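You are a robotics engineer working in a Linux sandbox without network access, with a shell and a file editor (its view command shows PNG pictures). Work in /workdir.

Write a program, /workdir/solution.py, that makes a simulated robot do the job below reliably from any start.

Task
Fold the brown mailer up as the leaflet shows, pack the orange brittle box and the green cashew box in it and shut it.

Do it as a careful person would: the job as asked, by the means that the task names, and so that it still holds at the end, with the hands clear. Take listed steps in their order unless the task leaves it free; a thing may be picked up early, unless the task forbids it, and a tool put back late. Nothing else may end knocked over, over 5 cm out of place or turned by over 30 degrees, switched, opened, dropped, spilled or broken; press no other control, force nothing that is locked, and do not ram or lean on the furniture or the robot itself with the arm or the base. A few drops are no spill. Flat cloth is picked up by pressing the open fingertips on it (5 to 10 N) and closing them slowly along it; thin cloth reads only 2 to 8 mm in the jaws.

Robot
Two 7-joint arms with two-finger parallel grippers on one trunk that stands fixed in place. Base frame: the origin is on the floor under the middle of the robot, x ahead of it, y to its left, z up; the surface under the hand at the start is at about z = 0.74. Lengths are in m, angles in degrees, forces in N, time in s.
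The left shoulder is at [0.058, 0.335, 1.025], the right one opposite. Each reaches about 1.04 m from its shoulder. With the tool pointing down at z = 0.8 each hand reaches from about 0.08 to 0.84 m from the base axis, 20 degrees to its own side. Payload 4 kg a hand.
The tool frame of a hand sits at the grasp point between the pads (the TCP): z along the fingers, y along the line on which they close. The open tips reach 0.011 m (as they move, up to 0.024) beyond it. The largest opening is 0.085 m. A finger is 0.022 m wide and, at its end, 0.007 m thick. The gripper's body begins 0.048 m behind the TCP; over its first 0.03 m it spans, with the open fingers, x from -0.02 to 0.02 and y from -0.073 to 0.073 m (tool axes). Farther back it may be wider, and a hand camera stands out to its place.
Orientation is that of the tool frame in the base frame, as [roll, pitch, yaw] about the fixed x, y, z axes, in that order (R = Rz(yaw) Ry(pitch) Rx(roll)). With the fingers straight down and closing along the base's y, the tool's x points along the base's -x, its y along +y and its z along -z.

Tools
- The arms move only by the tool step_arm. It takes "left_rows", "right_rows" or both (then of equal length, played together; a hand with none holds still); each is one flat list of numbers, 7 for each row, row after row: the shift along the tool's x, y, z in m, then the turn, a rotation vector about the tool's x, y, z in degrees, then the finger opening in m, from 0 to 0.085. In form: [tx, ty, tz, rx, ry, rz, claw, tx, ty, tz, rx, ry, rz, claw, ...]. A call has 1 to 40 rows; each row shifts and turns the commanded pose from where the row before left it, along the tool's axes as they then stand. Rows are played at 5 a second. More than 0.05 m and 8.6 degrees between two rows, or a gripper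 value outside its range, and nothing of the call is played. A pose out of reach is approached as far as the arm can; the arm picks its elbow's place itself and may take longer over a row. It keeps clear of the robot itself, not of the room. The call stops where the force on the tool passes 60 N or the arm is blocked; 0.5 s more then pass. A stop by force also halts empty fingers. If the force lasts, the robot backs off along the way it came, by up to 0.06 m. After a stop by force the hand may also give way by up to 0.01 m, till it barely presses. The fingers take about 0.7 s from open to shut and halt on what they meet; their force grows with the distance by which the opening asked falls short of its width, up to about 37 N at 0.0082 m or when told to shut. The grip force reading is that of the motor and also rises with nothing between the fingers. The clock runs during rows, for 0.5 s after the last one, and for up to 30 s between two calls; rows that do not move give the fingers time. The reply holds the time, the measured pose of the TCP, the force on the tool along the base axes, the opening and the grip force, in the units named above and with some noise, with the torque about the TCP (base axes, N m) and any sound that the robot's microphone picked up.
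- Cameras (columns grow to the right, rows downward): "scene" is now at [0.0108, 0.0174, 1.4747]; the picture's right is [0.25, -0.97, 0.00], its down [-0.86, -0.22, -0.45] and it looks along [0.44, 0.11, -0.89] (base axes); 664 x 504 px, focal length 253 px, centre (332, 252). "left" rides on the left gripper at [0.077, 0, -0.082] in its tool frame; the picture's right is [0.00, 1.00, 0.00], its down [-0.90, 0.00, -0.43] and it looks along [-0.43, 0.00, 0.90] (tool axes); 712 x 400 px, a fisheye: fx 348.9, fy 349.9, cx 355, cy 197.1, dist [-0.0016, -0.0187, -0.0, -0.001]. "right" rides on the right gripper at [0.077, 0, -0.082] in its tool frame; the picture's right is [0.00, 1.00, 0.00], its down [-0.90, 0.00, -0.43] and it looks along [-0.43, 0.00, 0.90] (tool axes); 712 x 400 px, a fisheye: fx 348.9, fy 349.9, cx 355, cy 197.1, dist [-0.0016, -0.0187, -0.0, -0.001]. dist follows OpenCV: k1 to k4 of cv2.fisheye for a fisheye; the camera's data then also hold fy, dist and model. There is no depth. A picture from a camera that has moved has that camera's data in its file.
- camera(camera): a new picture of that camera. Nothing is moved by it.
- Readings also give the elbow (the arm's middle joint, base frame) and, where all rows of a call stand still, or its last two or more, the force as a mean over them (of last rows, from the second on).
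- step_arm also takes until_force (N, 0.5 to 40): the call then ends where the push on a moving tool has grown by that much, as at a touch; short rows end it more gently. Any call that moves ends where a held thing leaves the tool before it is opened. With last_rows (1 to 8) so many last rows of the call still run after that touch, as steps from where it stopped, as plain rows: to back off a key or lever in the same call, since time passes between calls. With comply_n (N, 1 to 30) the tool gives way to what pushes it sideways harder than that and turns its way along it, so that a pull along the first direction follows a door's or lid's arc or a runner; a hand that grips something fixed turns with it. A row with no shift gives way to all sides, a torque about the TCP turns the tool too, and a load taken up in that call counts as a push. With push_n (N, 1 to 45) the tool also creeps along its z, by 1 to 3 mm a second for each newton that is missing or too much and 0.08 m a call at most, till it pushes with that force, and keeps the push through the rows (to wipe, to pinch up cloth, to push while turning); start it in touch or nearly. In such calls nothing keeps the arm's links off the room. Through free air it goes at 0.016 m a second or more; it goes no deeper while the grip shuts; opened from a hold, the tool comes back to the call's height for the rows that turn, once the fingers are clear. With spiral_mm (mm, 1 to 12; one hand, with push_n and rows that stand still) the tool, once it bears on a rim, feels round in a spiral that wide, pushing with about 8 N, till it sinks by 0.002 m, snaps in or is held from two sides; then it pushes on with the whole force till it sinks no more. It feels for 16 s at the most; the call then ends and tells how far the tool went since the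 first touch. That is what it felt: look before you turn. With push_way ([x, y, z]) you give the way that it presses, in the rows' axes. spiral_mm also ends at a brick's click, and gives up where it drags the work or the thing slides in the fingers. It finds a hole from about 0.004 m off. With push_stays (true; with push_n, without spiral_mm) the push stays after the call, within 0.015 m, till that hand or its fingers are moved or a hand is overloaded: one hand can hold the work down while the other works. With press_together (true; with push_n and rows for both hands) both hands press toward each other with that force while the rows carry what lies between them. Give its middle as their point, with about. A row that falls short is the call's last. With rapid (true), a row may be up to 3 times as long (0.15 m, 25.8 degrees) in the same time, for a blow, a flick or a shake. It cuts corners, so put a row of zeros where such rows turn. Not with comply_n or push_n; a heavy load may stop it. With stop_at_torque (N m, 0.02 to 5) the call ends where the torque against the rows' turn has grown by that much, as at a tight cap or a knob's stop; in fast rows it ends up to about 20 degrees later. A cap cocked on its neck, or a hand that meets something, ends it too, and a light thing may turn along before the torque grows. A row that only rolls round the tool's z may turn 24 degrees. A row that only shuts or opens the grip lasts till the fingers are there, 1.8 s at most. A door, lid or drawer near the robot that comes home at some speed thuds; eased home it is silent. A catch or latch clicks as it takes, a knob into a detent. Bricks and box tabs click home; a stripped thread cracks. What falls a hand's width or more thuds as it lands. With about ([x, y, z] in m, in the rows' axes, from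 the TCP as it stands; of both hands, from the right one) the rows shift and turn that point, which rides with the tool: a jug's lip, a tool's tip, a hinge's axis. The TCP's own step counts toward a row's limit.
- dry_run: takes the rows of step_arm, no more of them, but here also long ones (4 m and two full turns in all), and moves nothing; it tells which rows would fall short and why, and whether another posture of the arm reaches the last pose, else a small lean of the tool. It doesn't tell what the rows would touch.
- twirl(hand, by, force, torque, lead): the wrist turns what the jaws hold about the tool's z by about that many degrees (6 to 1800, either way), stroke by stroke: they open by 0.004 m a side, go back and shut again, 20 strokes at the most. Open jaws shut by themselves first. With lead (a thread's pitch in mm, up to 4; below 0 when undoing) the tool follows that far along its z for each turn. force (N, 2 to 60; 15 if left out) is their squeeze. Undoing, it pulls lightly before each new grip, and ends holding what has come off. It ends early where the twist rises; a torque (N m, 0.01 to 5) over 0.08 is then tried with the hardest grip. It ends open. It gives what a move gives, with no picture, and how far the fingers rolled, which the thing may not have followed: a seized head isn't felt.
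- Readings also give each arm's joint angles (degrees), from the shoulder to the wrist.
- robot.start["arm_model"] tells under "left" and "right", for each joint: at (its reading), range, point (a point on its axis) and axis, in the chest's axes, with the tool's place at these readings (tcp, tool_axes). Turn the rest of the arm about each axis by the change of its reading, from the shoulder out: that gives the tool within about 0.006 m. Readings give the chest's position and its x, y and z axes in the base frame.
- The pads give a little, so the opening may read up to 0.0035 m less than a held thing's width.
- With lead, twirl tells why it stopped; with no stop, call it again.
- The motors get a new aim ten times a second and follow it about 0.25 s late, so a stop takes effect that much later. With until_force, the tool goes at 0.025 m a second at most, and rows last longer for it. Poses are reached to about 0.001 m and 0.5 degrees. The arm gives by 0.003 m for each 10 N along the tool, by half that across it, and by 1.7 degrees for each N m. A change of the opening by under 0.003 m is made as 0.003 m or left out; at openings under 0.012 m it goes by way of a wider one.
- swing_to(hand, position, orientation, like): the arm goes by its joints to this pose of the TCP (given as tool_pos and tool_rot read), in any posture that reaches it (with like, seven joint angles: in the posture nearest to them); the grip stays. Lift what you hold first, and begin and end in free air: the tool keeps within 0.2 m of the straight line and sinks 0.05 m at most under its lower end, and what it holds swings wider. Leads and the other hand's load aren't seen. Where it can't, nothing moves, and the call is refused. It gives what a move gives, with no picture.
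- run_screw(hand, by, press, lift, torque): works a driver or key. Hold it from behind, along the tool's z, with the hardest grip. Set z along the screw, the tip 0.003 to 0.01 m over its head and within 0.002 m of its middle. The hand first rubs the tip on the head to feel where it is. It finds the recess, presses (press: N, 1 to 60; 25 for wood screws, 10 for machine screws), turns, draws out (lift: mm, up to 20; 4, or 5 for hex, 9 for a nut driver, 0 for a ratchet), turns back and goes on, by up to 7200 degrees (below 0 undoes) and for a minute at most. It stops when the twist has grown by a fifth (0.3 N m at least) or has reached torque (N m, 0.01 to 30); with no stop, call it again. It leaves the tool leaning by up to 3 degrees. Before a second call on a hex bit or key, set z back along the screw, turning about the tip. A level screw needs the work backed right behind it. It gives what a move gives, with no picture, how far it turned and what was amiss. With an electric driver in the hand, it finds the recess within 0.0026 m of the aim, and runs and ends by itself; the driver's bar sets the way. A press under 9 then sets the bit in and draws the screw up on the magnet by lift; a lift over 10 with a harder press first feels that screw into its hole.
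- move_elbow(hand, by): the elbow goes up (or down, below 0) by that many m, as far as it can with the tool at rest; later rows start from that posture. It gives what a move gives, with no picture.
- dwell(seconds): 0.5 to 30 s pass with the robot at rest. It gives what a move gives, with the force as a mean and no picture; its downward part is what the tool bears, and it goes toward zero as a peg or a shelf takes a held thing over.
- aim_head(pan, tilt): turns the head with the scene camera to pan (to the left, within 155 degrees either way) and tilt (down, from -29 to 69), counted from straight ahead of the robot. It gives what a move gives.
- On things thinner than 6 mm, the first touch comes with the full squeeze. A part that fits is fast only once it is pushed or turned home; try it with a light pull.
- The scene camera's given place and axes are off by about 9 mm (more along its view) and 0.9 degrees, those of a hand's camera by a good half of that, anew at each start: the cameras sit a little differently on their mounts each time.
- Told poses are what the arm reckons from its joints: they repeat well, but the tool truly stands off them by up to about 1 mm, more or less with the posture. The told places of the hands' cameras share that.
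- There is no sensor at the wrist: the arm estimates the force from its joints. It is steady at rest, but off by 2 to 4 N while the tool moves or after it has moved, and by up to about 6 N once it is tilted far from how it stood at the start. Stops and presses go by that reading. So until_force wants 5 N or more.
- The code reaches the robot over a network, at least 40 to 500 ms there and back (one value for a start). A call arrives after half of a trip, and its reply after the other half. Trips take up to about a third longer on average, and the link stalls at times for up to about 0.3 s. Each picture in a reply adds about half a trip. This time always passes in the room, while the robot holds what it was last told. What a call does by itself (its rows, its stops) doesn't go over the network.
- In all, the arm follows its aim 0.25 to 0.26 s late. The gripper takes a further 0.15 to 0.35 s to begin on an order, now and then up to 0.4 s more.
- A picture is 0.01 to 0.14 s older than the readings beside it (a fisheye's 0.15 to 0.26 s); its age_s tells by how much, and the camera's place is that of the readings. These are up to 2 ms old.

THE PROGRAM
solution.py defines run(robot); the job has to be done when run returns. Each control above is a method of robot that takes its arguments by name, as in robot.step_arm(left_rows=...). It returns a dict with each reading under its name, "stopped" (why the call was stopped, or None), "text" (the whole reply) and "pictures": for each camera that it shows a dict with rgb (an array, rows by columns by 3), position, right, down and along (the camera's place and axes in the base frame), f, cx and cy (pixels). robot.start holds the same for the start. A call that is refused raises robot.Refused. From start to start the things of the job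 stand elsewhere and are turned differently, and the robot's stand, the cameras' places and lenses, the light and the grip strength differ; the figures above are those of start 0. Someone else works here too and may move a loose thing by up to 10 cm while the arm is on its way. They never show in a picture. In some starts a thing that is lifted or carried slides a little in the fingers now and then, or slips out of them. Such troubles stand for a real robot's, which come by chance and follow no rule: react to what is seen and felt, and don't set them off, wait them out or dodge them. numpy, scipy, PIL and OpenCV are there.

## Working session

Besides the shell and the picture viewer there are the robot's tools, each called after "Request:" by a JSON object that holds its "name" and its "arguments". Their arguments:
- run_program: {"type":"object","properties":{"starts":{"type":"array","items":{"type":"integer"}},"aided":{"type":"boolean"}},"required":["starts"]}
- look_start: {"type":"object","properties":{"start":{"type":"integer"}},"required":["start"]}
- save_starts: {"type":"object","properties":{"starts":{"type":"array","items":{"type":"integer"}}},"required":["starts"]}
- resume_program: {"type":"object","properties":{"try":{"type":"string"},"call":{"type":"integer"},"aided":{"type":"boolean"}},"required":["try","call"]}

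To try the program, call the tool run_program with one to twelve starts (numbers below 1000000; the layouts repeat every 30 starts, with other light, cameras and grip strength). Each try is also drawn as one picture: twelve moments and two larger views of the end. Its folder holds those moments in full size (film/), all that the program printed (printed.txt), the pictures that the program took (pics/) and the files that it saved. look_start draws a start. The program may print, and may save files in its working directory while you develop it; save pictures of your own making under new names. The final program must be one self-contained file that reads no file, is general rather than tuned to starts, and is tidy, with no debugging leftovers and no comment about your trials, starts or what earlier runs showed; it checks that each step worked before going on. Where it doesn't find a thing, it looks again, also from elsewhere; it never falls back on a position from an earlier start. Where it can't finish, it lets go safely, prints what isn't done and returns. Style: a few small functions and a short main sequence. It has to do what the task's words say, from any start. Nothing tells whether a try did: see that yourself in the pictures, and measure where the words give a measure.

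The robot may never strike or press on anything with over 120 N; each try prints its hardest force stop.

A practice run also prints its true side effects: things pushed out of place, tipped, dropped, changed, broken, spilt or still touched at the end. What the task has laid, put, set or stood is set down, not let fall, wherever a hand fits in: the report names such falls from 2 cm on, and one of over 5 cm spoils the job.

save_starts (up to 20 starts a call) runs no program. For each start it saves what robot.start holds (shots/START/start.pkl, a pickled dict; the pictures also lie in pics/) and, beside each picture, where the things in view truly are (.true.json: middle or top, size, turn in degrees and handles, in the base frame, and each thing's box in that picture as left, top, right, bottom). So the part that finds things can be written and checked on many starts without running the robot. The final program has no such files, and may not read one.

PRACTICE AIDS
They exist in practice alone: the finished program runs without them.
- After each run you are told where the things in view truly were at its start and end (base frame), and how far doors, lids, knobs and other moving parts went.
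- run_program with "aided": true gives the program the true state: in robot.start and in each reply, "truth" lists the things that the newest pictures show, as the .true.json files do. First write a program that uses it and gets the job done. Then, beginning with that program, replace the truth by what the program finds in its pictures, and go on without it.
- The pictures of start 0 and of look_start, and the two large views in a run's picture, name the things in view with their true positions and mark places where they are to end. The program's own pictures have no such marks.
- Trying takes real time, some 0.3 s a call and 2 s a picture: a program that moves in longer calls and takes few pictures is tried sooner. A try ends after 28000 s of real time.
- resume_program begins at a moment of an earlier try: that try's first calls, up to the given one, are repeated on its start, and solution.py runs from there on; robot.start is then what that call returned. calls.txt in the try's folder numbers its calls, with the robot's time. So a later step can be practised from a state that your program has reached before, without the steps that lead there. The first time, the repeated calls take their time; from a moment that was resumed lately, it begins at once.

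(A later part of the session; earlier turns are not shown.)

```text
truly, at the end (base frame, m): brown mailer left wall top middle [0.439, -0.124, 0.804], turned to 91.6 degrees (shut 90.0, open 0.0); brown mailer right wall top middle [0.439, -0.324, 0.804], turned to 90.8 degrees (shut 90.0, open 0.0); brown mailer left outer wall middle [0.439, -0.12, 0.773], turned to 89.6 degrees (shut 90.0, open 0.0); brown mailer right outer wall middle [0.439, -0.327, 0.773], turned to 89.6 degrees (shut 90.0, open 0.0); brown mailer left lid wing middle [0.439, -0.132, 0.779], turned to 89.9 degrees (shut 90.0, open 0.0); brown mailer right lid wing middle [0.439, -0.315, 0.779], turned to 91.9 degrees (shut 90.0, open 0.0); brown mailer left inner wall middle [0.439, -0.127, 0.773], turned to 87.8 degrees (shut 90.0, open 0.0); brown mailer right inner wall middle [0.439, -0.32, 0.773], turned to 88.5 degrees (shut 90.0, open 0.0); brown mailer lid middle [0.439, -0.224, 0.802], turned to 91.0 degrees (shut 90.0, open 0.0); brown mailer front wall middle [0.377, -0.224, 0.773], turned to 89.2 degrees (shut 90.0, open 0.0); brown mailer tuck flap middle [0.38, -0.224, 0.772], turned to 88.6 degrees (shut 90.0, open 0.0); brown mailer back wall middle [0.5, -0.224, 0.773], turned to 91.2 degrees (shut 90.0, open 0.0)
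truly, parts that move: brown mailer right outer wall turns from 90 (shut) to 0 (open) degrees: 0 at the start, -4.1 to 90.5 on the way, 89.6 at the end; brown mailer right front ear turns from 90 (shut) to 0 (open) degrees: -0 at the start, -7 to 152.8 on the way, 89.6 at the end; brown mailer right wall top turns from 90 (shut) to 0 (open) degrees: 0 at the start, 0 to 94 on the way, 90.8 at the end; brown mailer front wall turns from 90 (shut) to 0 (open) degrees: 0 at the start, 0 to 137.7 on the way, 89.2 at the end; brown mailer right inner wall turns from 90 (shut) to 0 (open) degrees: 0 at the start, 0 to 134 on the way, 88.5 at the end; brown mailer right back ear turns from 90 (shut) to 0 (open) degrees: 0 at the start, -8.3 to 147.2 on the way, 89.6 at the end; brown mailer back wall turns from 90 (shut) to 0 (open) degrees: -0 at the start, -0 to 139.3 on the way, 91.2 at the end; brown mailer left inner wall turns from 90 (shut) to 0 (open) degrees: 0 at the start, 0 to 109.4 on the way, 87.8 at the end
The mailer is folded, packed and shut.

start 160: the program ran to its end; ended at 705 s after 295 calls; force stops 1, the hardest at 60 N; side effects: none; picture: runs/076_start160/film.png
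truly, at the start (base frame, m): brown mailer middle [0.36, -0.123, 0.741], turned -82.0 degrees; orange brittle box middle [0.321, 0.172, 0.749], turned -175.0 degrees; brown mailer inside top [0.364, -0.122, 0.743], turned -82.0 degrees; green cashew box middle [0.379, 0.268, 0.75], turned 132.0 degrees; leaflet middle [0.628, 0.253, 0.873], turned -100.0 degrees; brown mailer back wall middle [0.453, -0.109, 0.741], turned to -0.0 degrees (shut 90.0, open 0.0); brown mailer right back ear middle [0.469, -0.236, 0.741], turned to 0.0 degrees (shut 90.0, open 0.0); brown mailer right outer wall middle [0.379, -0.256, 0.741], turned to 0.0 degrees (shut 90.0, open 0.0); brown mailer right wall top middle [0.384, -0.291, 0.742], turned to 0.0 degrees (shut 90.0, open 0.0); brown mailer lid middle [0.543, -0.097, 0.741], turned to -0.0 degrees (shut 90.0, open 0.0); brown mailer right lid wing middle [0.56, -0.211, 0.741], turned to 0.0 degrees (shut 90.0, open 0.0); brown mailer left inner wall middle [0.332, 0.08, 0.741], turned to 0.0 degrees (shut 90.0, open 0.0); brown mailer right inner wall middle [0.389, -0.325, 0.742], turned to 0.0 degrees (shut 90.0, open 0.0); brown mailer front wall middle [0.268, -0.136, 0.742], turned to 0.0 degrees (shut 90.0, open 0.0); brown mailer right front ear middle [0.287, -0.262, 0.742], turned to 0.0 degrees (shut 90.0, open 0.0); brown mailer left back ear middle [0.433, 0.016, 0.741], turned to 0.0 degrees (shut 90.0, open 0.0)
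truly, at the end (base frame, m): brown mailer left wall top middle [0.436, -0.122, 0.805], turned to 90.1 degrees (shut 90.0, open 0.0); brown mailer right wall top middle [0.434, -0.323, 0.804], turned to 90.5 degrees (shut 90.0, open 0.0); brown mailer left outer wall middle [0.436, -0.119, 0.773], turned to 89.6 degrees (shut 90.0, open 0.0); brown mailer left lid wing middle [0.436, -0.131, 0.779], turned to 90.3 degrees (shut 90.0, open 0.0); brown mailer right outer wall middle [0.434, -0.326, 0.773], turned to 89.6 degrees (shut 90.0, open 0.0); brown mailer left inner wall middle [0.436, -0.126, 0.773], turned to 89.3 degrees (shut 90.0, open 0.0); brown mailer right lid wing middle [0.434, -0.314, 0.779], turned to 91.5 degrees (shut 90.0, open 0.0); brown mailer right inner wall middle [0.434, -0.319, 0.773], turned to 88.9 degrees (shut 90.0, open 0.0); brown mailer lid middle [0.435, -0.223, 0.802], turned to 91.0 degrees (shut 90.0, open 0.0); brown mailer front wall middle [0.373, -0.222, 0.773], turned to 89.2 degrees (shut 90.0, open 0.0); brown mailer tuck flap middle [0.376, -0.222, 0.772], turned to 88.6 degrees (shut 90.0, open 0.0); brown mailer back wall middle [0.496, -0.223, 0.773], turned to 91.2 degrees (shut 90.0, open 0.0); leaflet middle [0.628, 0.253, 0.873], turned -100.0 degrees
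truly, parts that move: brown mailer back wall turns from 90 (shut) to 0 (open) degrees: -0 at the start, -0 to 138.4 on the way, 91.2 at the end; brown mailer right back ear turns from 90 (shut) to 0 (open) degrees: 0 at the start, -6.2 to 148.6 on the way, 89.6 at the end; brown mailer right outer wall turns from 90 (shut) to 0 (open) degrees: 0 at the start, -3.9 to 90.5 on the way, 89.6 at the end; brown mailer right wall top turns from 90 (shut) to 0 (open) degrees: 0 at the start, -0.1 to 94.3 on the way, 90.5 at the end; brown mailer lid turns from 90 (shut) to 0 (open) degrees: -0 at the start, -6.4 to 91 on the way, 91 at the end; brown mailer right lid wing turns from 90 (shut) to 0 (open) degrees: 0 at the start, 0 to 155.2 on the way, 91.5 at the end; brown mailer left inner wall turns from 90 (shut) to 0 (open) degrees: 0 at the start, 0 to 128.7 on the way, 89.3 at the end; brown mailer right inner wall turns from 90 (shut) to 0 (open) degrees: 0 at the start, 0 to 132.1 on the way, 88.9 at the end
The mailer is folded, packed and shut.

start 163: the program ran to its end; ended at 816 s after 294 calls; force stops 1, the hardest at 60 N; side effects: none; picture: runs/076_start163/film.png
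truly, at the start (base frame, m): brown mailer middle [0.442, -0.097, 0.741], turned -108.0 degrees; orange brittle box middle [0.347, 0.228, 0.749], turned -19.0 degrees; brown mailer inside top [0.446, -0.099, 0.743], turned -108.0 degrees; green cashew box middle [0.466, 0.253, 0.75], turned 66.0 degrees; leaflet middle [0.662, 0.272, 0.873], turned -91.0 degrees; brown mailer left inner wall middle [0.505, 0.097, 0.742], turned to 0.0 degrees (shut 90.0, open 0.0); brown mailer left wall top middle [0.494, 0.064, 0.742], turned to 0.0 degrees (shut 90.0, open 0.0); brown mailer left outer wall middle [0.483, 0.031, 0.742], turned to 0.0 degrees (shut 90.0, open 0.0); brown mailer left front ear middle [0.394, 0.052, 0.742], turned to -0.0 degrees (shut 90.0, open 0.0); brown mailer right outer wall middle [0.4, -0.226, 0.741], turned to 0.0 degrees (shut 90.0, open 0.0); brown mailer left back ear middle [0.568, -0.004, 0.742], turned to 0.0 degrees (shut 90.0, open 0.0); brown mailer right back ear middle [0.49, -0.247, 0.741], turned to 0.0 degrees (shut 90.0, open 0.0); brown mailer right wall top middle [0.39, -0.259, 0.741], turned to 0.0 degrees (shut 90.0, open 0.0); brown mailer back wall middle [0.531, -0.126, 0.741], turned to 0.0 degrees (shut 90.0, open 0.0); brown mailer right front ear middle [0.315, -0.19, 0.741], turned to 0.0 degrees (shut 90.0, open 0.0); brown mailer front wall middle [0.354, -0.069, 0.742], turned to 0.0 degrees (shut 90.0, open 0.0)
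truly, at the end (base frame, m): brown mailer left wall top middle [0.438, -0.123, 0.804], turned to 92.6 degrees (shut 90.0, open 0.0); brown mailer right wall top middle [0.435, -0.324, 0.804], turned to 91.2 degrees (shut 90.0, open 0.0); brown mailer left outer wall middle [0.438, -0.12, 0.773], turned to 89.6 degrees (shut 90.0, open 0.0); brown mailer right outer wall middle [0.435, -0.327, 0.773], turned to 89.6 degrees (shut 90.0, open 0.0); brown mailer left lid wing middle [0.438, -0.132, 0.779], turned to 92.0 degrees (shut 90.0, open 0.0); brown mailer left inner wall middle [0.438, -0.127, 0.773], turned to 86.8 degrees (shut 90.0, open 0.0); brown mailer right lid wing middle [0.435, -0.315, 0.779], turned to 91.2 degrees (shut 90.0, open 0.0); brown mailer right inner wall middle [0.435, -0.32, 0.773], turned to 88.2 degrees (shut 90.0, open 0.0); brown mailer lid middle [0.437, -0.224, 0.802], turned to 90.9 degrees (shut 90.0, open 0.0); brown mailer tuck flap middle [0.378, -0.223, 0.772], turned to 88.7 degrees (shut 90.0, open 0.0); brown mailer front wall middle [0.375, -0.223, 0.773], turned to 89.3 degrees (shut 90.0, open 0.0); brown mailer back wall middle [0.497, -0.225, 0.773], turned to 91.1 degrees (shut 90.0, open 0.0); leaflet middle [0.662, 0.272, 0.873], turned -91.0 degrees
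truly, parts that move: brown mailer left inner wall turns from 90 (shut) to 0 (open) degrees: 0 at the start, -0.2 to 109.8 on the way, 86.8 at the end; brown mailer left wall top turns from 90 (shut) to 0 (open) degrees: 0 at the start, 0 to 97.8 on the way, 92.6 at the end; brown mailer left outer wall turns from 90 (shut) to 0 (open) degrees: 0 at the start, 0 to 90.5 on the way, 89.6 at the end; brown mailer left front ear turns from 90 (shut) to 0 (open) degrees: -0 at the start, -0 to 148.2 on the way, 89.5 at the end; brown mailer right outer wall turns from 90 (shut) to 0 (open) degrees: 0 at the start, -3.7 to 90.4 on the way, 89.6 at the end; brown mailer left back ear turns from 90 (shut) to 0 (open) degrees: 0 at the start, -5.5 to 148.1 on the way, 89.6 at the end; brown mailer right back ear turns from 90 (shut) to 0 (open) degrees: 0 at the start, -5.9 to 147.8 on the way, 89.6 at the end; brown mailer right wall top turns from 90 (shut) to 0 (open) degrees: 0 at the start, -0.2 to 94.2 on the way, 91.2 at the end
The mailer is folded, packed and shut.

start 167: the program ran to its end; ended at 861 s after 334 calls; force stops 2, the hardest at 60 N; side effects: none; picture: runs/076_start167/film.png
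truly, at the start (base frame, m): brown mailer middle [0.338, -0.07, 0.741], turned -98.0 degrees; orange brittle box middle [0.314, 0.244, 0.749], turned 150.0 degrees; brown mailer inside top [0.341, -0.07, 0.743], turned -98.0 degrees; green cashew box middle [0.496, 0.147, 0.75], turned -83.0 degrees; leaflet middle [0.676, 0.316, 0.873], turned -90.0 degrees; brown mailer right lid wing middle [0.505, -0.209, 0.741], turned to 0.0 degrees (shut 90.0, open 0.0); brown mailer left inner wall middle [0.366, 0.133, 0.741], turned to 0.0 degrees (shut 90.0, open 0.0); brown mailer right back ear middle [0.411, -0.208, 0.741], turned to 0.0 degrees (shut 90.0, open 0.0); brown mailer lid middle [0.52, -0.095, 0.741], turned to -0.0 degrees (shut 90.0, open 0.0); brown mailer left wall top middle [0.361, 0.099, 0.741], turned to 0.0 degrees (shut 90.0, open 0.0); brown mailer left back ear middle [0.446, 0.044, 0.741], turned to 0.0 degrees (shut 90.0, open 0.0); brown mailer tuck flap middle [0.607, -0.107, 0.741], turned to -0.0 degrees (shut 90.0, open 0.0); brown mailer back wall middle [0.43, -0.082, 0.741], turned to -0.0 degrees (shut 90.0, open 0.0); brown mailer left outer wall middle [0.356, 0.064, 0.741], turned to 0.0 degrees (shut 90.0, open 0.0); brown mailer left lid wing middle [0.537, 0.019, 0.741], turned to 0.0 degrees (shut 90.0, open 0.0); brown mailer right outer wall middle [0.319, -0.203, 0.741], turned to 0.0 degrees (shut 90.0, open 0.0)
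truly, at the end (base frame, m): brown mailer left wall top middle [0.436, -0.123, 0.804], turned to 90.9 degrees (shut 90.0, open 0.0); brown mailer right wall top middle [0.428, -0.323, 0.805], turned to 90.2 degrees (shut 90.0, open 0.0); brown mailer left outer wall middle [0.436, -0.12, 0.773], turned to 89.6 degrees (shut 90.0, open 0.0); brown mailer right outer wall middle [0.428, -0.327, 0.773], turned to 89.6 degrees (shut 90.0, open 0.0); brown mailer left lid wing middle [0.436, -0.132, 0.779], turned to 91.8 degrees (shut 90.0, open 0.0); brown mailer right lid wing middle [0.429, -0.314, 0.779], turned to 91.8 degrees (shut 90.0, open 0.0); brown mailer left inner wall middle [0.436, -0.127, 0.773], turned to 88.5 degrees (shut 90.0, open 0.0); brown mailer right inner wall middle [0.429, -0.319, 0.773], turned to 89.1 degrees (shut 90.0, open 0.0); brown mailer lid middle [0.432, -0.223, 0.802], turned to 91.0 degrees (shut 90.0, open 0.0); brown mailer front wall middle [0.37, -0.221, 0.773], turned to 89.2 degrees (shut 90.0, open 0.0); brown mailer tuck flap middle [0.373, -0.221, 0.772], turned to 88.6 degrees (shut 90.0, open 0.0); brown mailer back wall middle [0.493, -0.225, 0.773], turned to 91.2 degrees (shut 90.0, open 0.0); leaflet middle [0.676, 0.316, 0.873], turned -90.0 degrees
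truly, parts that move: brown mailer right lid wing turns from 90 (shut) to 0 (open) degrees: 0 at the start, 0 to 154.6 on the way, 91.8 at the end; brown mailer left inner wall turns from 90 (shut) to 0 (open) degrees: 0 at the start, 0 to 101 on the way, 88.5 at the end; brown mailer right back ear turns from 90 (shut) to 0 (open) degrees: 0 at the start, -8 to 145.8 on the way, 89.6 at the end; brown mailer lid turns from 90 (shut) to 0 (open) degrees: -0 at the start, -6.4 to 91 on the way, 91 at the end; brown mailer left wall top turns from 90 (shut) to 0 (open) degrees: 0 at the start, 0 to 97.8 on the way, 90.9 at the end; brown mailer left back ear turns from 90 (shut) to 0 (open) degrees: 0 at the start, -6.8 to 149.5 on the way, 89.6 at the end; brown mailer tuck flap turns from 90 (shut) to 0 (open) degrees: -0 at the start, -0 to 129.6 on the way, 88.6 at the end; brown mailer back wall turns from 90 (shut) to 0 (open) degrees: -0 at the start, -0 to 139.2 on the way, 91.2 at the end
orange box: the left hand does not hold the orange box any more
The mailer is folded, packed and shut.

start 178: the program ran to its end; ended at 755 s after 294 calls; force stops 1, the hardest at 60 N; side effects: none; picture: runs/076_start178/film.png
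truly, at the start (base frame, m): brown mailer middle [0.34, -0.126, 0.741], turned -106.0 degrees; orange brittle box middle [0.352, 0.246, 0.749], turned -84.0 degrees; brown mailer inside top [0.344, -0.127, 0.743], turned -106.0 degrees; green cashew box middle [0.453, 0.195, 0.75], turned 153.0 degrees; leaflet middle [0.679, 0.276, 0.873], turned -91.0 degrees; brown mailer lid middle [0.518, -0.176, 0.741], turned to -0.0 degrees (shut 90.0, open 0.0); brown mailer back wall middle [0.43, -0.151, 0.741], turned to -0.0 degrees (shut 90.0, open 0.0); brown mailer tuck flap middle [0.602, -0.2, 0.741], turned to -0.0 degrees (shut 90.0, open 0.0); brown mailer right lid wing middle [0.487, -0.287, 0.741], turned to 0.0 degrees (shut 90.0, open 0.0); brown mailer left lid wing middle [0.55, -0.065, 0.741], turned to 0.0 degrees (shut 90.0, open 0.0); brown mailer right back ear middle [0.394, -0.273, 0.741], turned to 0.0 degrees (shut 90.0, open 0.0); brown mailer left back ear middle [0.463, -0.028, 0.741], turned to 0.0 degrees (shut 90.0, open 0.0); brown mailer right outer wall middle [0.303, -0.256, 0.741], turned to 0.0 degrees (shut 90.0, open 0.0); brown mailer right wall top middle [0.294, -0.289, 0.741], turned to 0.0 degrees (shut 90.0, open 0.0); brown mailer left outer wall middle [0.377, 0.004, 0.741], turned to 0.0 degrees (shut 90.0, open 0.0); brown mailer right inner wall middle [0.285, -0.322, 0.741], turned to 0.0 degrees (shut 90.0, open 0.0)
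truly, at the end (base frame, m): brown mailer left wall top middle [0.434, -0.122, 0.804], turned to 92.4 degrees (shut 90.0, open 0.0); brown mailer right wall top middle [0.436, -0.322, 0.804], turned to 90.9 degrees (shut 90.0, open 0.0); brown mailer left outer wall middle [0.434, -0.118, 0.773], turned to 89.6 degrees (shut 90.0, open 0.0); brown mailer left lid wing middle [0.434, -0.13, 0.779], turned to 90.9 degrees (shut 90.0, open 0.0); brown mailer right outer wall middle [0.436, -0.325, 0.773], turned to 89.6 degrees (shut 90.0, open 0.0); brown mailer left inner wall middle [0.434, -0.125, 0.773], turned to 86.9 degrees (shut 90.0, open 0.0); brown mailer right lid wing middle [0.436, -0.313, 0.779], turned to 91.5 degrees (shut 90.0, open 0.0); brown mailer right inner wall middle [0.436, -0.318, 0.773], turned to 88.5 degrees (shut 90.0, open 0.0); brown mailer lid middle [0.435, -0.222, 0.802], turned to 91.0 degrees (shut 90.0, open 0.0); brown mailer front wall middle [0.373, -0.222, 0.773], turned to 89.2 degrees (shut 90.0, open 0.0); brown mailer tuck flap middle [0.376, -0.222, 0.772], turned to 88.6 degrees (shut 90.0, open 0.0); brown mailer back wall middle [0.496, -0.221, 0.773], turned to 91.2 degrees (shut 90.0, open 0.0); leaflet middle [0.679, 0.276, 0.873], turned -91.0 degrees
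truly, parts that move: brown mailer lid turns from 90 (shut) to 0 (open) degrees: -0 at the start, -3.4 to 91.1 on the way, 91 at the end; brown mailer back wall turns from 90 (shut) to 0 (open) degrees: -0 at the start, -0 to 139.2 on the way, 91.2 at the end; brown mailer tuck flap turns from 90 (shut) to 0 (open) degrees: -0 at the start, -0 to 130.9 on the way, 88.6 at the end; brown mailer right lid wing turns from 90 (shut) to 0 (open) degrees: 0 at the start, 0 to 155 on the way, 91.5 at the end; brown mailer left lid wing turns from 90 (shut) to 0 (open) degrees: 0 at the start, -0.9 to 153.1 on the way, 90.9 at the end; brown mailer right back ear turns from 90 (shut) to 0 (open) degrees: 0 at the start, -7.9 to 146 on the way, 89.6 at the end; brown mailer left back ear turns from 90 (shut) to 0 (open) degrees: 0 at the start, -6.8 to 148.3 on the way, 89.6 at the end; brown mailer right outer wall turns from 90 (shut) to 0 (open) degrees: 0 at the start, -4 to 90.4 on the way, 89.6 at the end
The mailer is folded, packed and shut.

start 168: the program ran to its end; ended at 769 s after 295 calls; force stops 0; side effects: none; picture: runs/076_start168/film.png
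truly, at the start (base frame, m): brown mailer middle [0.337, -0.061, 0.741], turned -110.0 degrees; orange brittle box middle [0.301, 0.185, 0.749], turned -73.0 degrees; brown mailer inside top [0.341, -0.062, 0.743], turned -110.0 degrees; green cashew box middle [0.416, 0.272, 0.75], turned 121.0 degrees; leaflet middle [0.645, 0.276, 0.873], turned -93.0 degrees; brown mailer lid middle [0.51, -0.124, 0.741], turned to -0.0 degrees (shut 90.0, open 0.0); brown mailer tuck flap middle [0.593, -0.154, 0.741], turned to -0.0 degrees (shut 90.0, open 0.0); brown mailer right lid wing middle [0.472, -0.233, 0.741], turned to 0.0 degrees (shut 90.0, open 0.0); brown mailer back wall middle [0.424, -0.093, 0.741], turned to -0.0 degrees (shut 90.0, open 0.0); brown mailer right back ear middle [0.379, -0.212, 0.741], turned to 0.0 degrees (shut 90.0, open 0.0); brown mailer left lid wing middle [0.551, -0.016, 0.741], turned to 0.0 degrees (shut 90.0, open 0.0); brown mailer left inner wall middle [0.407, 0.131, 0.741], turned to 0.0 degrees (shut 90.0, open 0.0); brown mailer left wall top middle [0.395, 0.099, 0.741], turned to 0.0 degrees (shut 90.0, open 0.0); brown mailer left back ear middle [0.467, 0.028, 0.741], turned to 0.0 degrees (shut 90.0, open 0.0); brown mailer left outer wall middle [0.383, 0.066, 0.741], turned to 0.0 degrees (shut 90.0, open 0.0); brown mailer right outer wall middle [0.291, -0.188, 0.741], turned to 0.0 degrees (shut 90.0, open 0.0)
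truly, at the end (base frame, m): brown mailer left wall top middle [0.43, -0.123, 0.804], turned to 92.6 degrees (shut 90.0, open 0.0); brown mailer right wall top middle [0.432, -0.323, 0.804], turned to 90.5 degrees (shut 90.0, open 0.0); brown mailer left outer wall middle [0.43, -0.119, 0.773], turned to 89.6 degrees (shut 90.0, open 0.0); brown mailer left lid wing middle [0.43, -0.131, 0.779], turned to 91.1 degrees (shut 90.0, open 0.0); brown mailer right outer wall middle [0.432, -0.326, 0.773], turned to 89.6 degrees (shut 90.0, open 0.0); brown mailer left inner wall middle [0.43, -0.126, 0.773], turned to 86.8 degrees (shut 90.0, open 0.0); brown mailer right lid wing middle [0.432, -0.314, 0.779], turned to 91.1 degrees (shut 90.0, open 0.0); brown mailer right inner wall middle [0.432, -0.319, 0.773], turned to 88.9 degrees (shut 90.0, open 0.0); brown mailer lid middle [0.431, -0.223, 0.802], turned to 91.0 degrees (shut 90.0, open 0.0); brown mailer front wall middle [0.369, -0.224, 0.773], turned to 89.2 degrees (shut 90.0, open 0.0); brown mailer tuck flap middle [0.372, -0.224, 0.772], turned to 88.6 degrees (shut 90.0, open 0.0); brown mailer back wall middle [0.492, -0.222, 0.773], turned to 91.2 degrees (shut 90.0, open 0.0); leaflet middle [0.645, 0.276, 0.873], turned -93.0 degrees
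truly, parts that move: brown mailer lid turns from 90 (shut) to 0 (open) degrees: -0 at the start, -3.2 to 91 on the way, 91 at the end; brown mailer tuck flap turns from 90 (shut) to 0 (open) degrees: -0 at the start, -0 to 128.7 on the way, 88.6 at the end; brown mailer right lid wing turns from 90 (shut) to 0 (open) degrees: 0 at the start, 0 to 154.7 on the way, 91.1 at the end; brown mailer back wall turns from 90 (shut) to 0 (open) degrees: -0 at the start, -0 to 139.7 on the way, 91.2 at the end; brown mailer right back ear turns from 90 (shut) to 0 (open) degrees: 0 at the start, -9.5 to 147.1 on the way, 89.6 at the end; brown mailer left lid wing turns from 90 (shut) to 0 (open) degrees: 0 at the start, -0.5 to 154.7 on the way, 91.1 at the end; brown mailer left inner wall turns from 90 (shut) to 0 (open) degrees: 0 at the start, 0 to 109.5 on the way, 86.8 at the end; brown mailer left wall top turns from 90 (shut) to 0 (open) degrees: 0 at the start, 0 to 94.1 on the way, 92.6 at the end
The mailer is folded, packed and shut.

start 174: the program ran to its end; ended at 743 s after 298 calls; force stops 1, the hardest at 60 N; side effects: none; picture: runs/076_start174/film.png
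truly, at the start (base frame, m): brown mailer middle [0.528, -0.094, 0.741], turned -112.0 degrees; orange brittle box middle [0.496, 0.387, 0.749], turned -10.0 degrees; brown mailer inside top [0.532, -0.096, 0.743], turned -112.0 degrees; green cashew box middle [0.6, 0.251, 0.75], turned 49.0 degrees; brown mailer right outer wall middle [0.479, -0.22, 0.741], turned to 0.0 degrees (shut 90.0, open 0.0); brown mailer right back ear middle [0.567, -0.246, 0.741], turned to 0.0 degrees (shut 90.0, open 0.0); brown mailer back wall middle [0.615, -0.128, 0.741], turned to -0.0 degrees (shut 90.0, open 0.0); brown mailer right wall top middle [0.466, -0.252, 0.741], turned to 0.0 degrees (shut 90.0, open 0.0); brown mailer right front ear middle [0.396, -0.179, 0.741], turned to -0.0 degrees (shut 90.0, open 0.0); brown mailer front wall middle [0.442, -0.06, 0.741], turned to 0.0 degrees (shut 90.0, open 0.0); brown mailer right inner wall middle [0.454, -0.284, 0.741], turned to 0.0 degrees (shut 90.0, open 0.0); leaflet middle [0.784, 0.32, 0.873], turned -90.0 degrees; brown mailer right lid wing middle [0.659, -0.27, 0.741], turned to 0.0 degrees (shut 90.0, open 0.0); brown mailer lid middle [0.7, -0.162, 0.741], turned to -0.0 degrees (shut 90.0, open 0.0); brown mailer left outer wall middle [0.578, 0.031, 0.741], turned to 0.0 degrees (shut 90.0, open 0.0); brown mailer left back ear middle [0.661, -0.009, 0.741], turned to 0.0 degrees (shut 90.0, open 0.0)
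truly, at the end (base frame, m): brown mailer left wall top middle [0.439, -0.125, 0.804], turned to 93.0 degrees (shut 90.0, open 0.0); brown mailer right wall top middle [0.44, -0.325, 0.804], turned to 91.2 degrees (shut 90.0, open 0.0); brown mailer left outer wall middle [0.439, -0.121, 0.773], turned to 89.6 degrees (shut 90.0, open 0.0); brown mailer right outer wall middle [0.44, -0.328, 0.773], turned to 89.6 degrees (shut 90.0, open 0.0); brown mailer left lid wing middle [0.439, -0.133, 0.779], turned to 89.7 degrees (shut 90.0, open 0.0); brown mailer right lid wing middle [0.44, -0.316, 0.779], turned to 91.6 degrees (shut 90.0, open 0.0); brown mailer left inner wall middle [0.439, -0.128, 0.773], turned to 86.4 degrees (shut 90.0, open 0.0); brown mailer right inner wall middle [0.44, -0.321, 0.773], turned to 88.1 degrees (shut 90.0, open 0.0); brown mailer lid middle [0.44, -0.225, 0.802], turned to 91.0 degrees (shut 90.0, open 0.0); brown mailer front wall middle [0.377, -0.225, 0.773], turned to 89.2 degrees (shut 90.0, open 0.0); brown mailer tuck flap middle [0.38, -0.225, 0.772], turned to 88.6 degrees (shut 90.0, open 0.0); brown mailer back wall middle [0.5, -0.224, 0.773], turned to 91.1 degrees (shut 90.0, open 0.0)
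truly, parts that move: brown mailer right outer wall turns from 90 (shut) to 0 (open) degrees: 0 at the start, -3.7 to 90.4 on the way, 89.6 at the end; brown mailer right back ear turns from 90 (shut) to 0 (open) degrees: 0 at the start, -5.1 to 146.8 on the way, 89.6 at the end; brown mailer back wall turns from 90 (shut) to 0 (open) degrees: -0 at the start, -0 to 137.8 on the way, 91.1 at the end; brown mailer right wall top turns from 90 (shut) to 0 (open) degrees: 0 at the start, -0.1 to 94.3 on the way, 91.2 at the end; brown mailer right front ear turns from 90 (shut) to 0 (open) degrees: -0 at the start, -0.7 to 148.8 on the way, 89.6 at the end; brown mailer front wall turns from 90 (shut) to 0 (open) degrees: 0 at the start, -0.1 to 128.9 on the way, 89.2 at the end; brown mailer right inner wall turns from 90 (shut) to 0 (open) degrees: 0 at the start, 0 to 111.6 on the way, 88.1 at the end; brown mailer right lid wing turns from 90 (shut) to 0 (open) degrees: 0 at the start, 0 to 155.7 on the way, 91.6 at the end
The mailer is folded, packed and shut.
```

View /workdir/runs/076_start173/film.png

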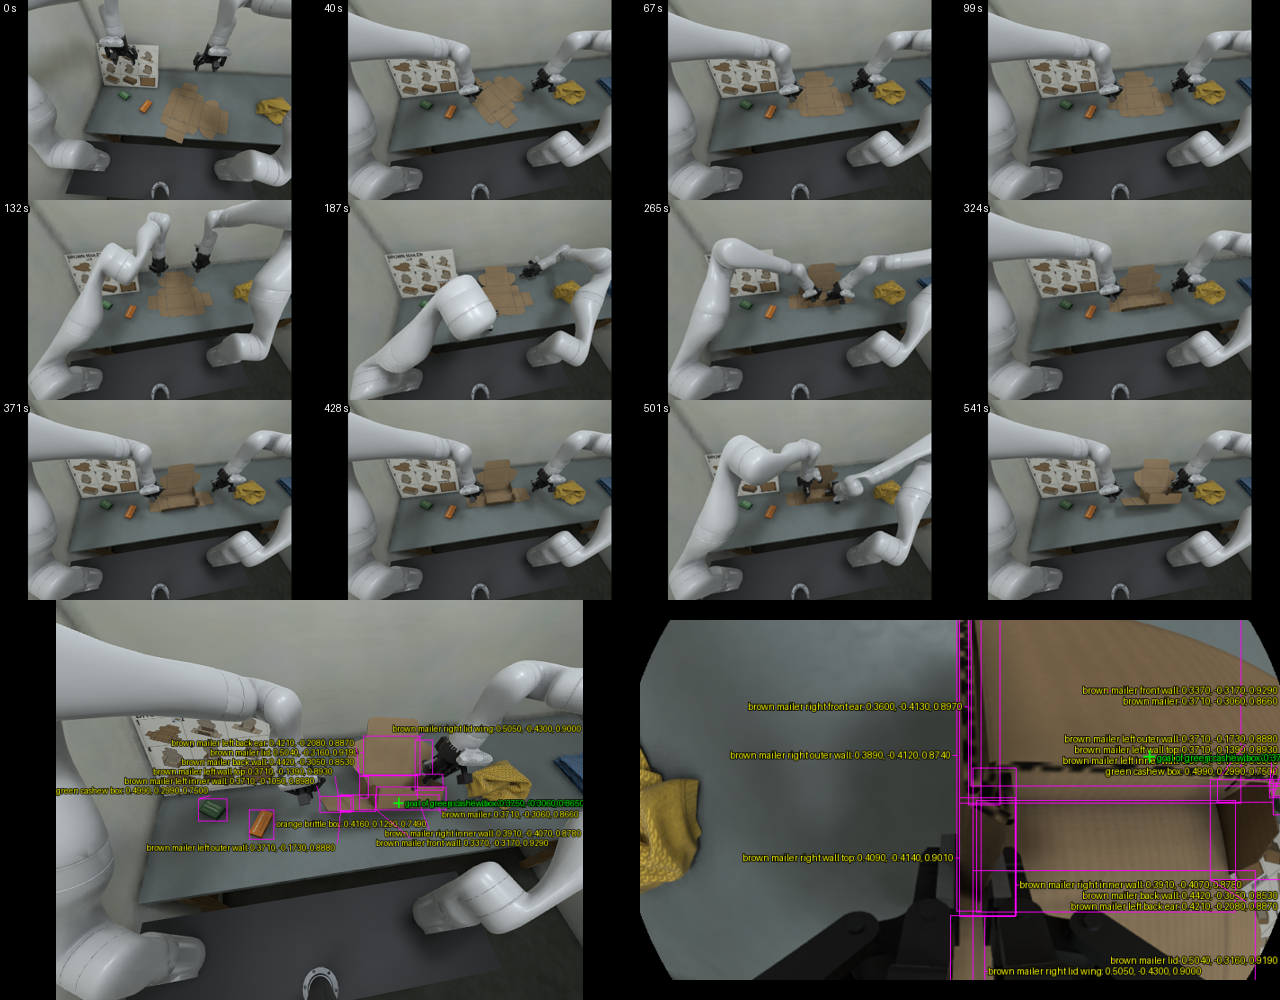

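```bash
cd /workdir; ls runs/076_start173 runs/076_start173/pics | head -120; cat runs/076_start173/printed.txt; tail -50 runs/076_start173/calls.txt | cut -c1-220
```

```text
runs/076_start173:
calls.txt
film
film.png
pics
printed.txt
solution.py

runs/076_start173/pics:
000_left.json
000_left.png
000_right.json
000_right.png
000_scene.json
000_scene.png
007_scene.json
007_scene.png
008_left.json
008_left.png
009_right.json
009_right.png
014_scene.json
014_scene.png
015_left.json
015_left.png
016_right.json
016_right.png
021_scene.json
021_scene.png
022_left.json
022_left.png
023_right.json
023_right.png
028_scene.json
028_scene.png
029_left.json
029_left.png
030_right.json
030_right.png
035_scene.json
035_scene.png
036_left.json
036_left.png
037_right.json
037_right.png
042_scene.json
042_scene.png
043_left.json
043_left.png
044_right.json
044_right.png
049_scene.json
049_scene.png
050_left.json
050_left.png
051_right.json
051_right.png
056_scene.json
056_scene.png
057_left.json
057_left.png
058_right.json
058_right.png
063_scene.json
063_scene.png
064_left.json
064_left.png
065_right.json
065_right.png
070_scene.json
070_scene.png
071_left.json
071_left.png
072_right.json
072_right.png
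077_scene.json
077_scene.png
078_left.json
078_left.png
079_right.json
079_right.png
084_scene.json
084_scene.png
085_left.json
085_left.png
086_right.json
086_right.png
091_scene.json
091_scene.png
092_left.json
092_left.png
093_right.json
093_right.png
098_scene.json
098_scene.png
099_left.json
099_left.png
100_right.json
100_right.png
102_scene.json
102_scene.png
103_left.json
103_left.png
104_right.json
104_right.png
106_left.json
106_left.png
107_right.json
107_right.png
110_scene.json
110_scene.png
111_left.json
111_left.png
112_right.json
112_right.png
128_scene.json
128_scene.png
129_left.json
129_left.png
130_right.json
Stopped: the mailer was not found. Not done: right side wall, left side lifted, left side wall, orange box, green box, tuck flap, right wing, left wing, lid tucked in, lid pressed home.
210 432.4 s step_arm
211 434.2 s step_arm
212 436.6 s step_arm
213 439.3 s step_arm
214 441.5 s step_arm
215 446.1 s step_arm
216 448.6 s step_arm
217 448.7 s camera
218 448.9 s camera
219 449.1 s camera
220 453.2 s step_arm
221 455.0 s step_arm
222 471.3 s step_arm
223 472.1 s step_arm
224 473.0 s step_arm
225 473.9 s step_arm
226 475.6 s step_arm
227 479.7 s step_arm
228 483.3 s step_arm
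229 486.3 s step_arm
230 489.0 s step_arm
231 491.6 s step_arm
232 493.2 s step_arm
233 495.4 s step_arm
234 497.0 s step_arm
235 497.8 s step_arm
236 501.1 s step_arm
237 503.1 s step_arm
238 506.5 s step_arm
239 508.5 s step_arm
240 511.3 s step_arm
241 513.4 s step_arm
242 516.3 s step_arm
243 517.9 s step_arm
244 519.9 s step_arm
245 523.1 s step_arm
246 523.2 s camera
247 523.5 s camera
248 523.7 s camera
249 527.7 s step_arm
250 527.8 s camera
251 528.0 s camera
252 528.2 s camera
253 532.1 s step_arm
254 532.2 s camera
255 532.4 s camera
256 532.6 s camera
257 536.6 s step_arm
258 538.4 s step_arm
259 540.6 s step_arm
```

```bash
cd /workdir && cat mkstate.py; cat src/z_dbg.py; cat stoplog.py; cat peek.py
```

```text
"""mkstate.py RUN 'STEP' CALL CALIB_CALLS...: rebuild a resume state for a final-build run from its pictures."""
import sys,glob,pickle
args=sys.argv[1:]
exec(open('replay.py').read().split("if __name__")[0])
run=glob.glob(f'runs/{args[0]}*')[0]; M={n:np.zeros(8) for n in ('scene','left','right')}
def views(calls): return [View(pic(run,c).split('_')[-1][:-4],cam.load(pic(run,c)),M) for c in calls]
cal=list(map(int,args[3:]))
V=views(cal); f=search(V[0],'brown',mailer_shape,WORK,{},range(0,360,5))
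for _ in range(2): s,f,_a=fit(V[:3],'brown',mailer_shape,f,{},True)
s,f,_a=fit(V,'brown',mailer_shape,f,{},True); print(s,f.o,f.yaw,M)
class R: pass
rig=R(); rig.hands=[R(),R()]; rig.hands[0].name='left'; rig.hands[1].name='right'; rig.left=rig.hands[0]
A={}
for st in plan(rig):
    if st.name==args[1]: break
    A.update(st.angles)
c=int(args[2]); V=views([c-2,c-1,c]); f=search(V[0],'brown',mailer_shape,f,A,[0])
for _ in range(2): s,f,A=fit(V,'brown',mailer_shape,f,A)
print(s,f.o,f.yaw,{k:round(v) for k,v in A.items()})
def aim(sign):
    h=Hand.__new__(Hand); h.sign=sign; p,Rm,w=h.at((185,-50,140),270,0,10,frame=PARK); return p.tolist(),Rm.tolist(),0.0
pickle.dump({args[1]:dict(call=c,packed={},box=[*map(float,f.o[:2]),float(f.yaw)],angles={k:float(v) for k,v in A.items()},mounts={k:v.tolist() for k,v in M.items()},left=aim(-1),right=aim(1))},open(run+'/states.pkl','wb'))


# ================================================================ DEBUG
import inspect, os, pickle, time
LOG = open('log.txt', 'w') if os.getcwd() != '/workdir' else None
np.set_printoptions(suppress=True, precision=1)
SHORT = {'front wall':'F','back wall':'B','lid':'LID','left front ear':'lfe','right front ear':'rfe','left back ear':'lbe','right back ear':'rbe','left outer wall':'lo','left wall top':'lt','left inner wall':'li','right outer wall':'ro','right wall top':'rt','right inner wall':'ri','left lid wing':'lw','right lid wing':'rw','tuck flap':'T'}
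MINE = {'front':'F','back':'B','lid':'LID','flap':'T', **{f'{s} {n}': s[0] + k for s in ('left','right') for n, k in (('front ear','fe'),('back ear','be'),('outer','o'),('top','t'),('inner','i'),('wing','w'))}}
SEEN, NOW, THINGS, CALLS, RIG = {}, {}, {}, [0], [None]
def note(*a): LOG and (LOG.write(" ".join(map(str, a)) + "\n"), LOG.flush())
def ints(x): return ','.join(f'{v:.0f}' for v in x)
FLAT = {'front wall':(0,-93.3),'back wall':(0,93),'lid':(0,184.3),'left outer wall':(-134.8,0),'right outer wall':(134.8,0),'left inner wall':(-204.3,0),'right inner wall':(204.3,0)}
def true_frame():
    if 'brown mailer' not in THINGS: return None
    m = THINGS['brown mailer']; c = np.array(m['centre'][:2]); y0 = m['yaw']; a = []
    for n, t in THINGS.items():
        if n[13:] in FLAT:
            d = np.array(t['centre'][:2]) - c; e = rot('z', y0)[:2, :2] @ FLAT[n[13:]]
            x = (e[0]*d[1]-e[1]*d[0]) / (np.linalg.norm(e)*np.linalg.norm(d) + 1e-9)
            if abs(x) < 0.03 and np.linalg.norm(d) > 0.05: a.append((np.degrees(x), d @ d))
    a = np.array(a + [(0, 0.02)])
    return Frame(*c, y0 + np.clip(np.average(a[:, 0], weights=a[:, 1]), -0.5, 0.5))
def rel(f, box): return ints(1000 * (f.o - box.o)[:2] @ box.R[:2, :2]) + f' y{(f.yaw - box.yaw + 180) % 360 - 180:.1f}'
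def absorb(r):
    for t in r.get('truth') or []:
        THINGS[t['name']] = t
        if 'now' in t: NOW[SHORT.get(t['name'][13:], t['name'])] = t['now']
def say(rig, control):
    r, box = rig.last, rig.box
    st = [f for f in inspect.stack(0)[2:12] if f.function not in ('do', 'play', 'move', 'go', '<lambda>', 'logged')]
    s = f"{CALLS[0]} {st[0].function}" + ('' if control == 'step_arm' else '.' + control)
    for h in rig.hands:
        p, R, w = h.measured()
        s += f" {h.name[0].upper()}" + ints(1000 * (p + R[:, 2] * reach(w) - box.o) @ box.R) + (f" w{h.read('width')*1000:.0f}" if w > 0.001 else '') + " f" + ints(h.read('force') @ box.R)
        if apart(h.aim, h.measured())[0] > 0.027: s += f" !!off q{ints(h.read('joint angles'))}"
    if r['stopped']: s += ' STOP ' + str(r['stopped'])[:200]
    for k in r:
        if not k.startswith(('left_','right_','chest','head','stop','t','pictures','hardest','arm_model')) and 'allow a turn' not in k and control != 'move_elbow' or 'the ' in k and 'allow a turn' not in k and control != 'move_elbow': s += f' <{k}: {r[k]}>'
    s += f" ELB{r['left_elbow'][1]:.2f}" if r['left_elbow'][1] > 0.37 else f" e{100 * r['left_elbow'][1]:.0f}"
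    absorb(r); f = true_frame()
    if f:
        s += ' | M' + rel(f, box) + (f" tilt{THINGS['brown mailer']['tilt']}" if THINGS['brown mailer']['tilt'] > 1 else '')
        for k in sorted(NOW):
            if abs(NOW[k] - SEEN.get(k, 0)) >= 2.5: s += f' {k}={NOW[k]:.0f}'; SEEN[k] = NOW[k]
        for c in CARTONS:
            for n, t in THINGS.items():
                if n.startswith(c) and np.linalg.norm(np.subtract(t['centre'], SEEN.get(c, t['centre']))) > 0.002: s += f" {c}@{ints(1000 * (t['centre'] - box.o) @ box.R)} y{t['yaw'] - box.yaw:.0f}"
                if n.startswith(c): SEEN[c] = t['centre']
    note(s)
_do, _views, _fit, _look, _plan = Rig.do, Rig.views, fit, look, plan
def logged(self, control, **a):
    _do(self, control, **a); CALLS[0] += 1; say(self, control)
Rig.do = logged
def views(self, *cameras):
    out = []
    for name in cameras:
        r = self.robot.camera(camera=name); CALLS[0] += 1; absorb(r)
        out.append(View(name, r['pictures'][name], self.mounts)); out[-1].call = CALLS[0]
    return out
Rig.views = views
RECORD = []
def fit(views, colour, shape, frame, angles, calibrate=False):
    t0 = time.process_time(); out = _fit(views, colour, shape, frame, angles, calibrate)
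    t = [t for n, t in THINGS.items() if n.startswith(colour)]
    f = true_frame() if colour == 'brown' else Frame(*t[0]['centre'][:2], t[0]['yaw']) if t else None
    note(f"    fit {colour} {[v.call for v in views]} share {out[0]:.2f}", 'err ' + rel(out[1], f) if f else f'at {out[1].o[:2] * 1000} {out[1].yaw:.1f}',
         ' '.join(f"{MINE[k]}={a:.0f}" + (f"/{NOW[MINE[k]]:.0f}" if MINE[k] in NOW else '') for k, a in out[2].items()), f'{time.process_time() - t0:.1f}s')
    if calibrate and len(views) > 3: note('    mounts', {k: np.round(v, 2).tolist() for k, v in views[0].mounts.items()})
    RECORD.append(dict(calls=[v.call for v in views], names=[v.name for v in views], colour=colour, frame=(*frame.o[:2], frame.yaw), angles=dict(angles), mounts={k: v.copy() for k, v in views[0].mounts.items()},
                       true=f and (*f.o[:2], f.yaw), now={k: NOW[m] for k, m in MINE.items() if m in NOW}))
    pickle.dump(RECORD, open('fits.pkl', 'wb'))
    return out
_attempt, _get_ready, STATES = attempt, get_ready, {}
class Last(Exception): pass
def attempt(rig, step):
    if step.name == LAST: raise Last
    name = step.name
    while name in STATES: name += '+'
    STATES[name] = dict(call=CALLS[0], packed={k: float(v) for k, v in rig.packed.items()}, box=[*map(float, rig.box.o[:2]), float(rig.box.yaw)], angles={k: float(v) for k, v in rig.angles.items()}, mounts={k: v.tolist() for k, v in rig.mounts.items()},
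                        **{h.name: (h.aim[0].tolist(), h.aim[1].tolist(), float(h.aim[2])) for h in rig.hands})
    pickle.dump(STATES, open('states.pkl', 'wb'))
    note(f"== {name} (resume at call {CALLS[0]}, t={rig.last.get('time')})")
    ok = _attempt(rig, step)
    if not ok: note('!! FAILED', name); print('failed:', name)
    return ok
def plan(rig):
    steps = _plan(rig); absorb(rig.last)
    return steps[[s.name for s in steps].index(FIRST.rstrip('+')):] if FIRST else steps
def get_ready(rig):
    global look
    if not FIRST: return _get_ready(rig)
    CALLS[0] = STATE['call']; rig.calibrated = not FIRST.startswith('blank'); rig.box = Frame(*STATE['box']); rig.locked = {h for h in rig.hands if STATE['angles'].get(h.name + ' outer', 0) > 80}; rig.angles = STATE['angles']; rig.packed = STATE.get('packed', {}); rig.mounts.update({k: np.array((v + [0, 0])[:8]) for k, v in STATE['mounts'].items()})
    for h in rig.hands: h.aim = np.array(STATE[h.name][0]), np.array(STATE[h.name][1]), STATE[h.name][2]
    def look(rig):
        global look
        look = _look
_run, _print = run, print
def print(*a): _print(*a); note('!! PRINT', *a)
def run(robot):
    try: _run(robot)
    except Last: pass
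    note('END', {k: round(v) for k, v in NOW.items()})
DROPS = []
_put = put
def put(rig, colour, u):
    if not DROPS or DROPS[0][0] != colour: return _put(rig, colour, u)
    _, du, dv = DROPS.pop(0); L, w = rig.left, CARTONS[colour][1]
    L.go(L.at([265, -15, 80], w=w - 6), 80); L.move(L.at([-du, dv, 80], w=w - 6)); L.move(*[L.at([-du, dv, 80], w=w + 10)] * 4)
    rig.do('dwell', seconds=1); note('   DROPPED', [(t['centre'], t.get('tilt'), t['yaw']) for n, t in THINGS.items() if n.startswith(colour)])
    raise Trouble('test drop')


import sys
_do, _n = Rig.do, [0]
_log = open('stops.txt', 'w')
def do(self, control, **a):
    _do(self, control, **a)
    r = self.last
    m = re.search(r'stops so far: (\d+)', r['text'])
    n = int(m.group(1)) if m else 0
    if r['stopped'] or n != _n[0]:
        f, names = sys._getframe(1), []
        while f and len(names) < 5:
            names.append(f'{f.f_code.co_name}:{f.f_lineno}'); f = f.f_back
        _log.write(f"{'FORCE' if n != _n[0] else 'stop'} t={r['time']} {control} {names} {r['stopped']} | L{self.left.tip().round()} {r['left_force']} R{self.right.tip().round()} {r['right_force']}\n" + (r['text'][-400:] + '\n' if n != _n[0] and not r['stopped'] else '')); _log.flush()
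    _n[0] = n
Rig.do = do
def run(robot):
    seen = {}
    for c in ('scene', 'left', 'right'):
        r = robot.camera(camera=c)
        for t in r.get('truth') or []:
            if 'now' in t: seen[t['name'][13:]] = t['now']
            elif t['name'] == 'brown mailer': seen['M'] = (t['centre'], t['yaw'], t.get('tilt'))
    print(seen)
    print({k: v for k, v in robot.start.items() if k.endswith(('pos', 'force', 'width', 'rot'))})
```

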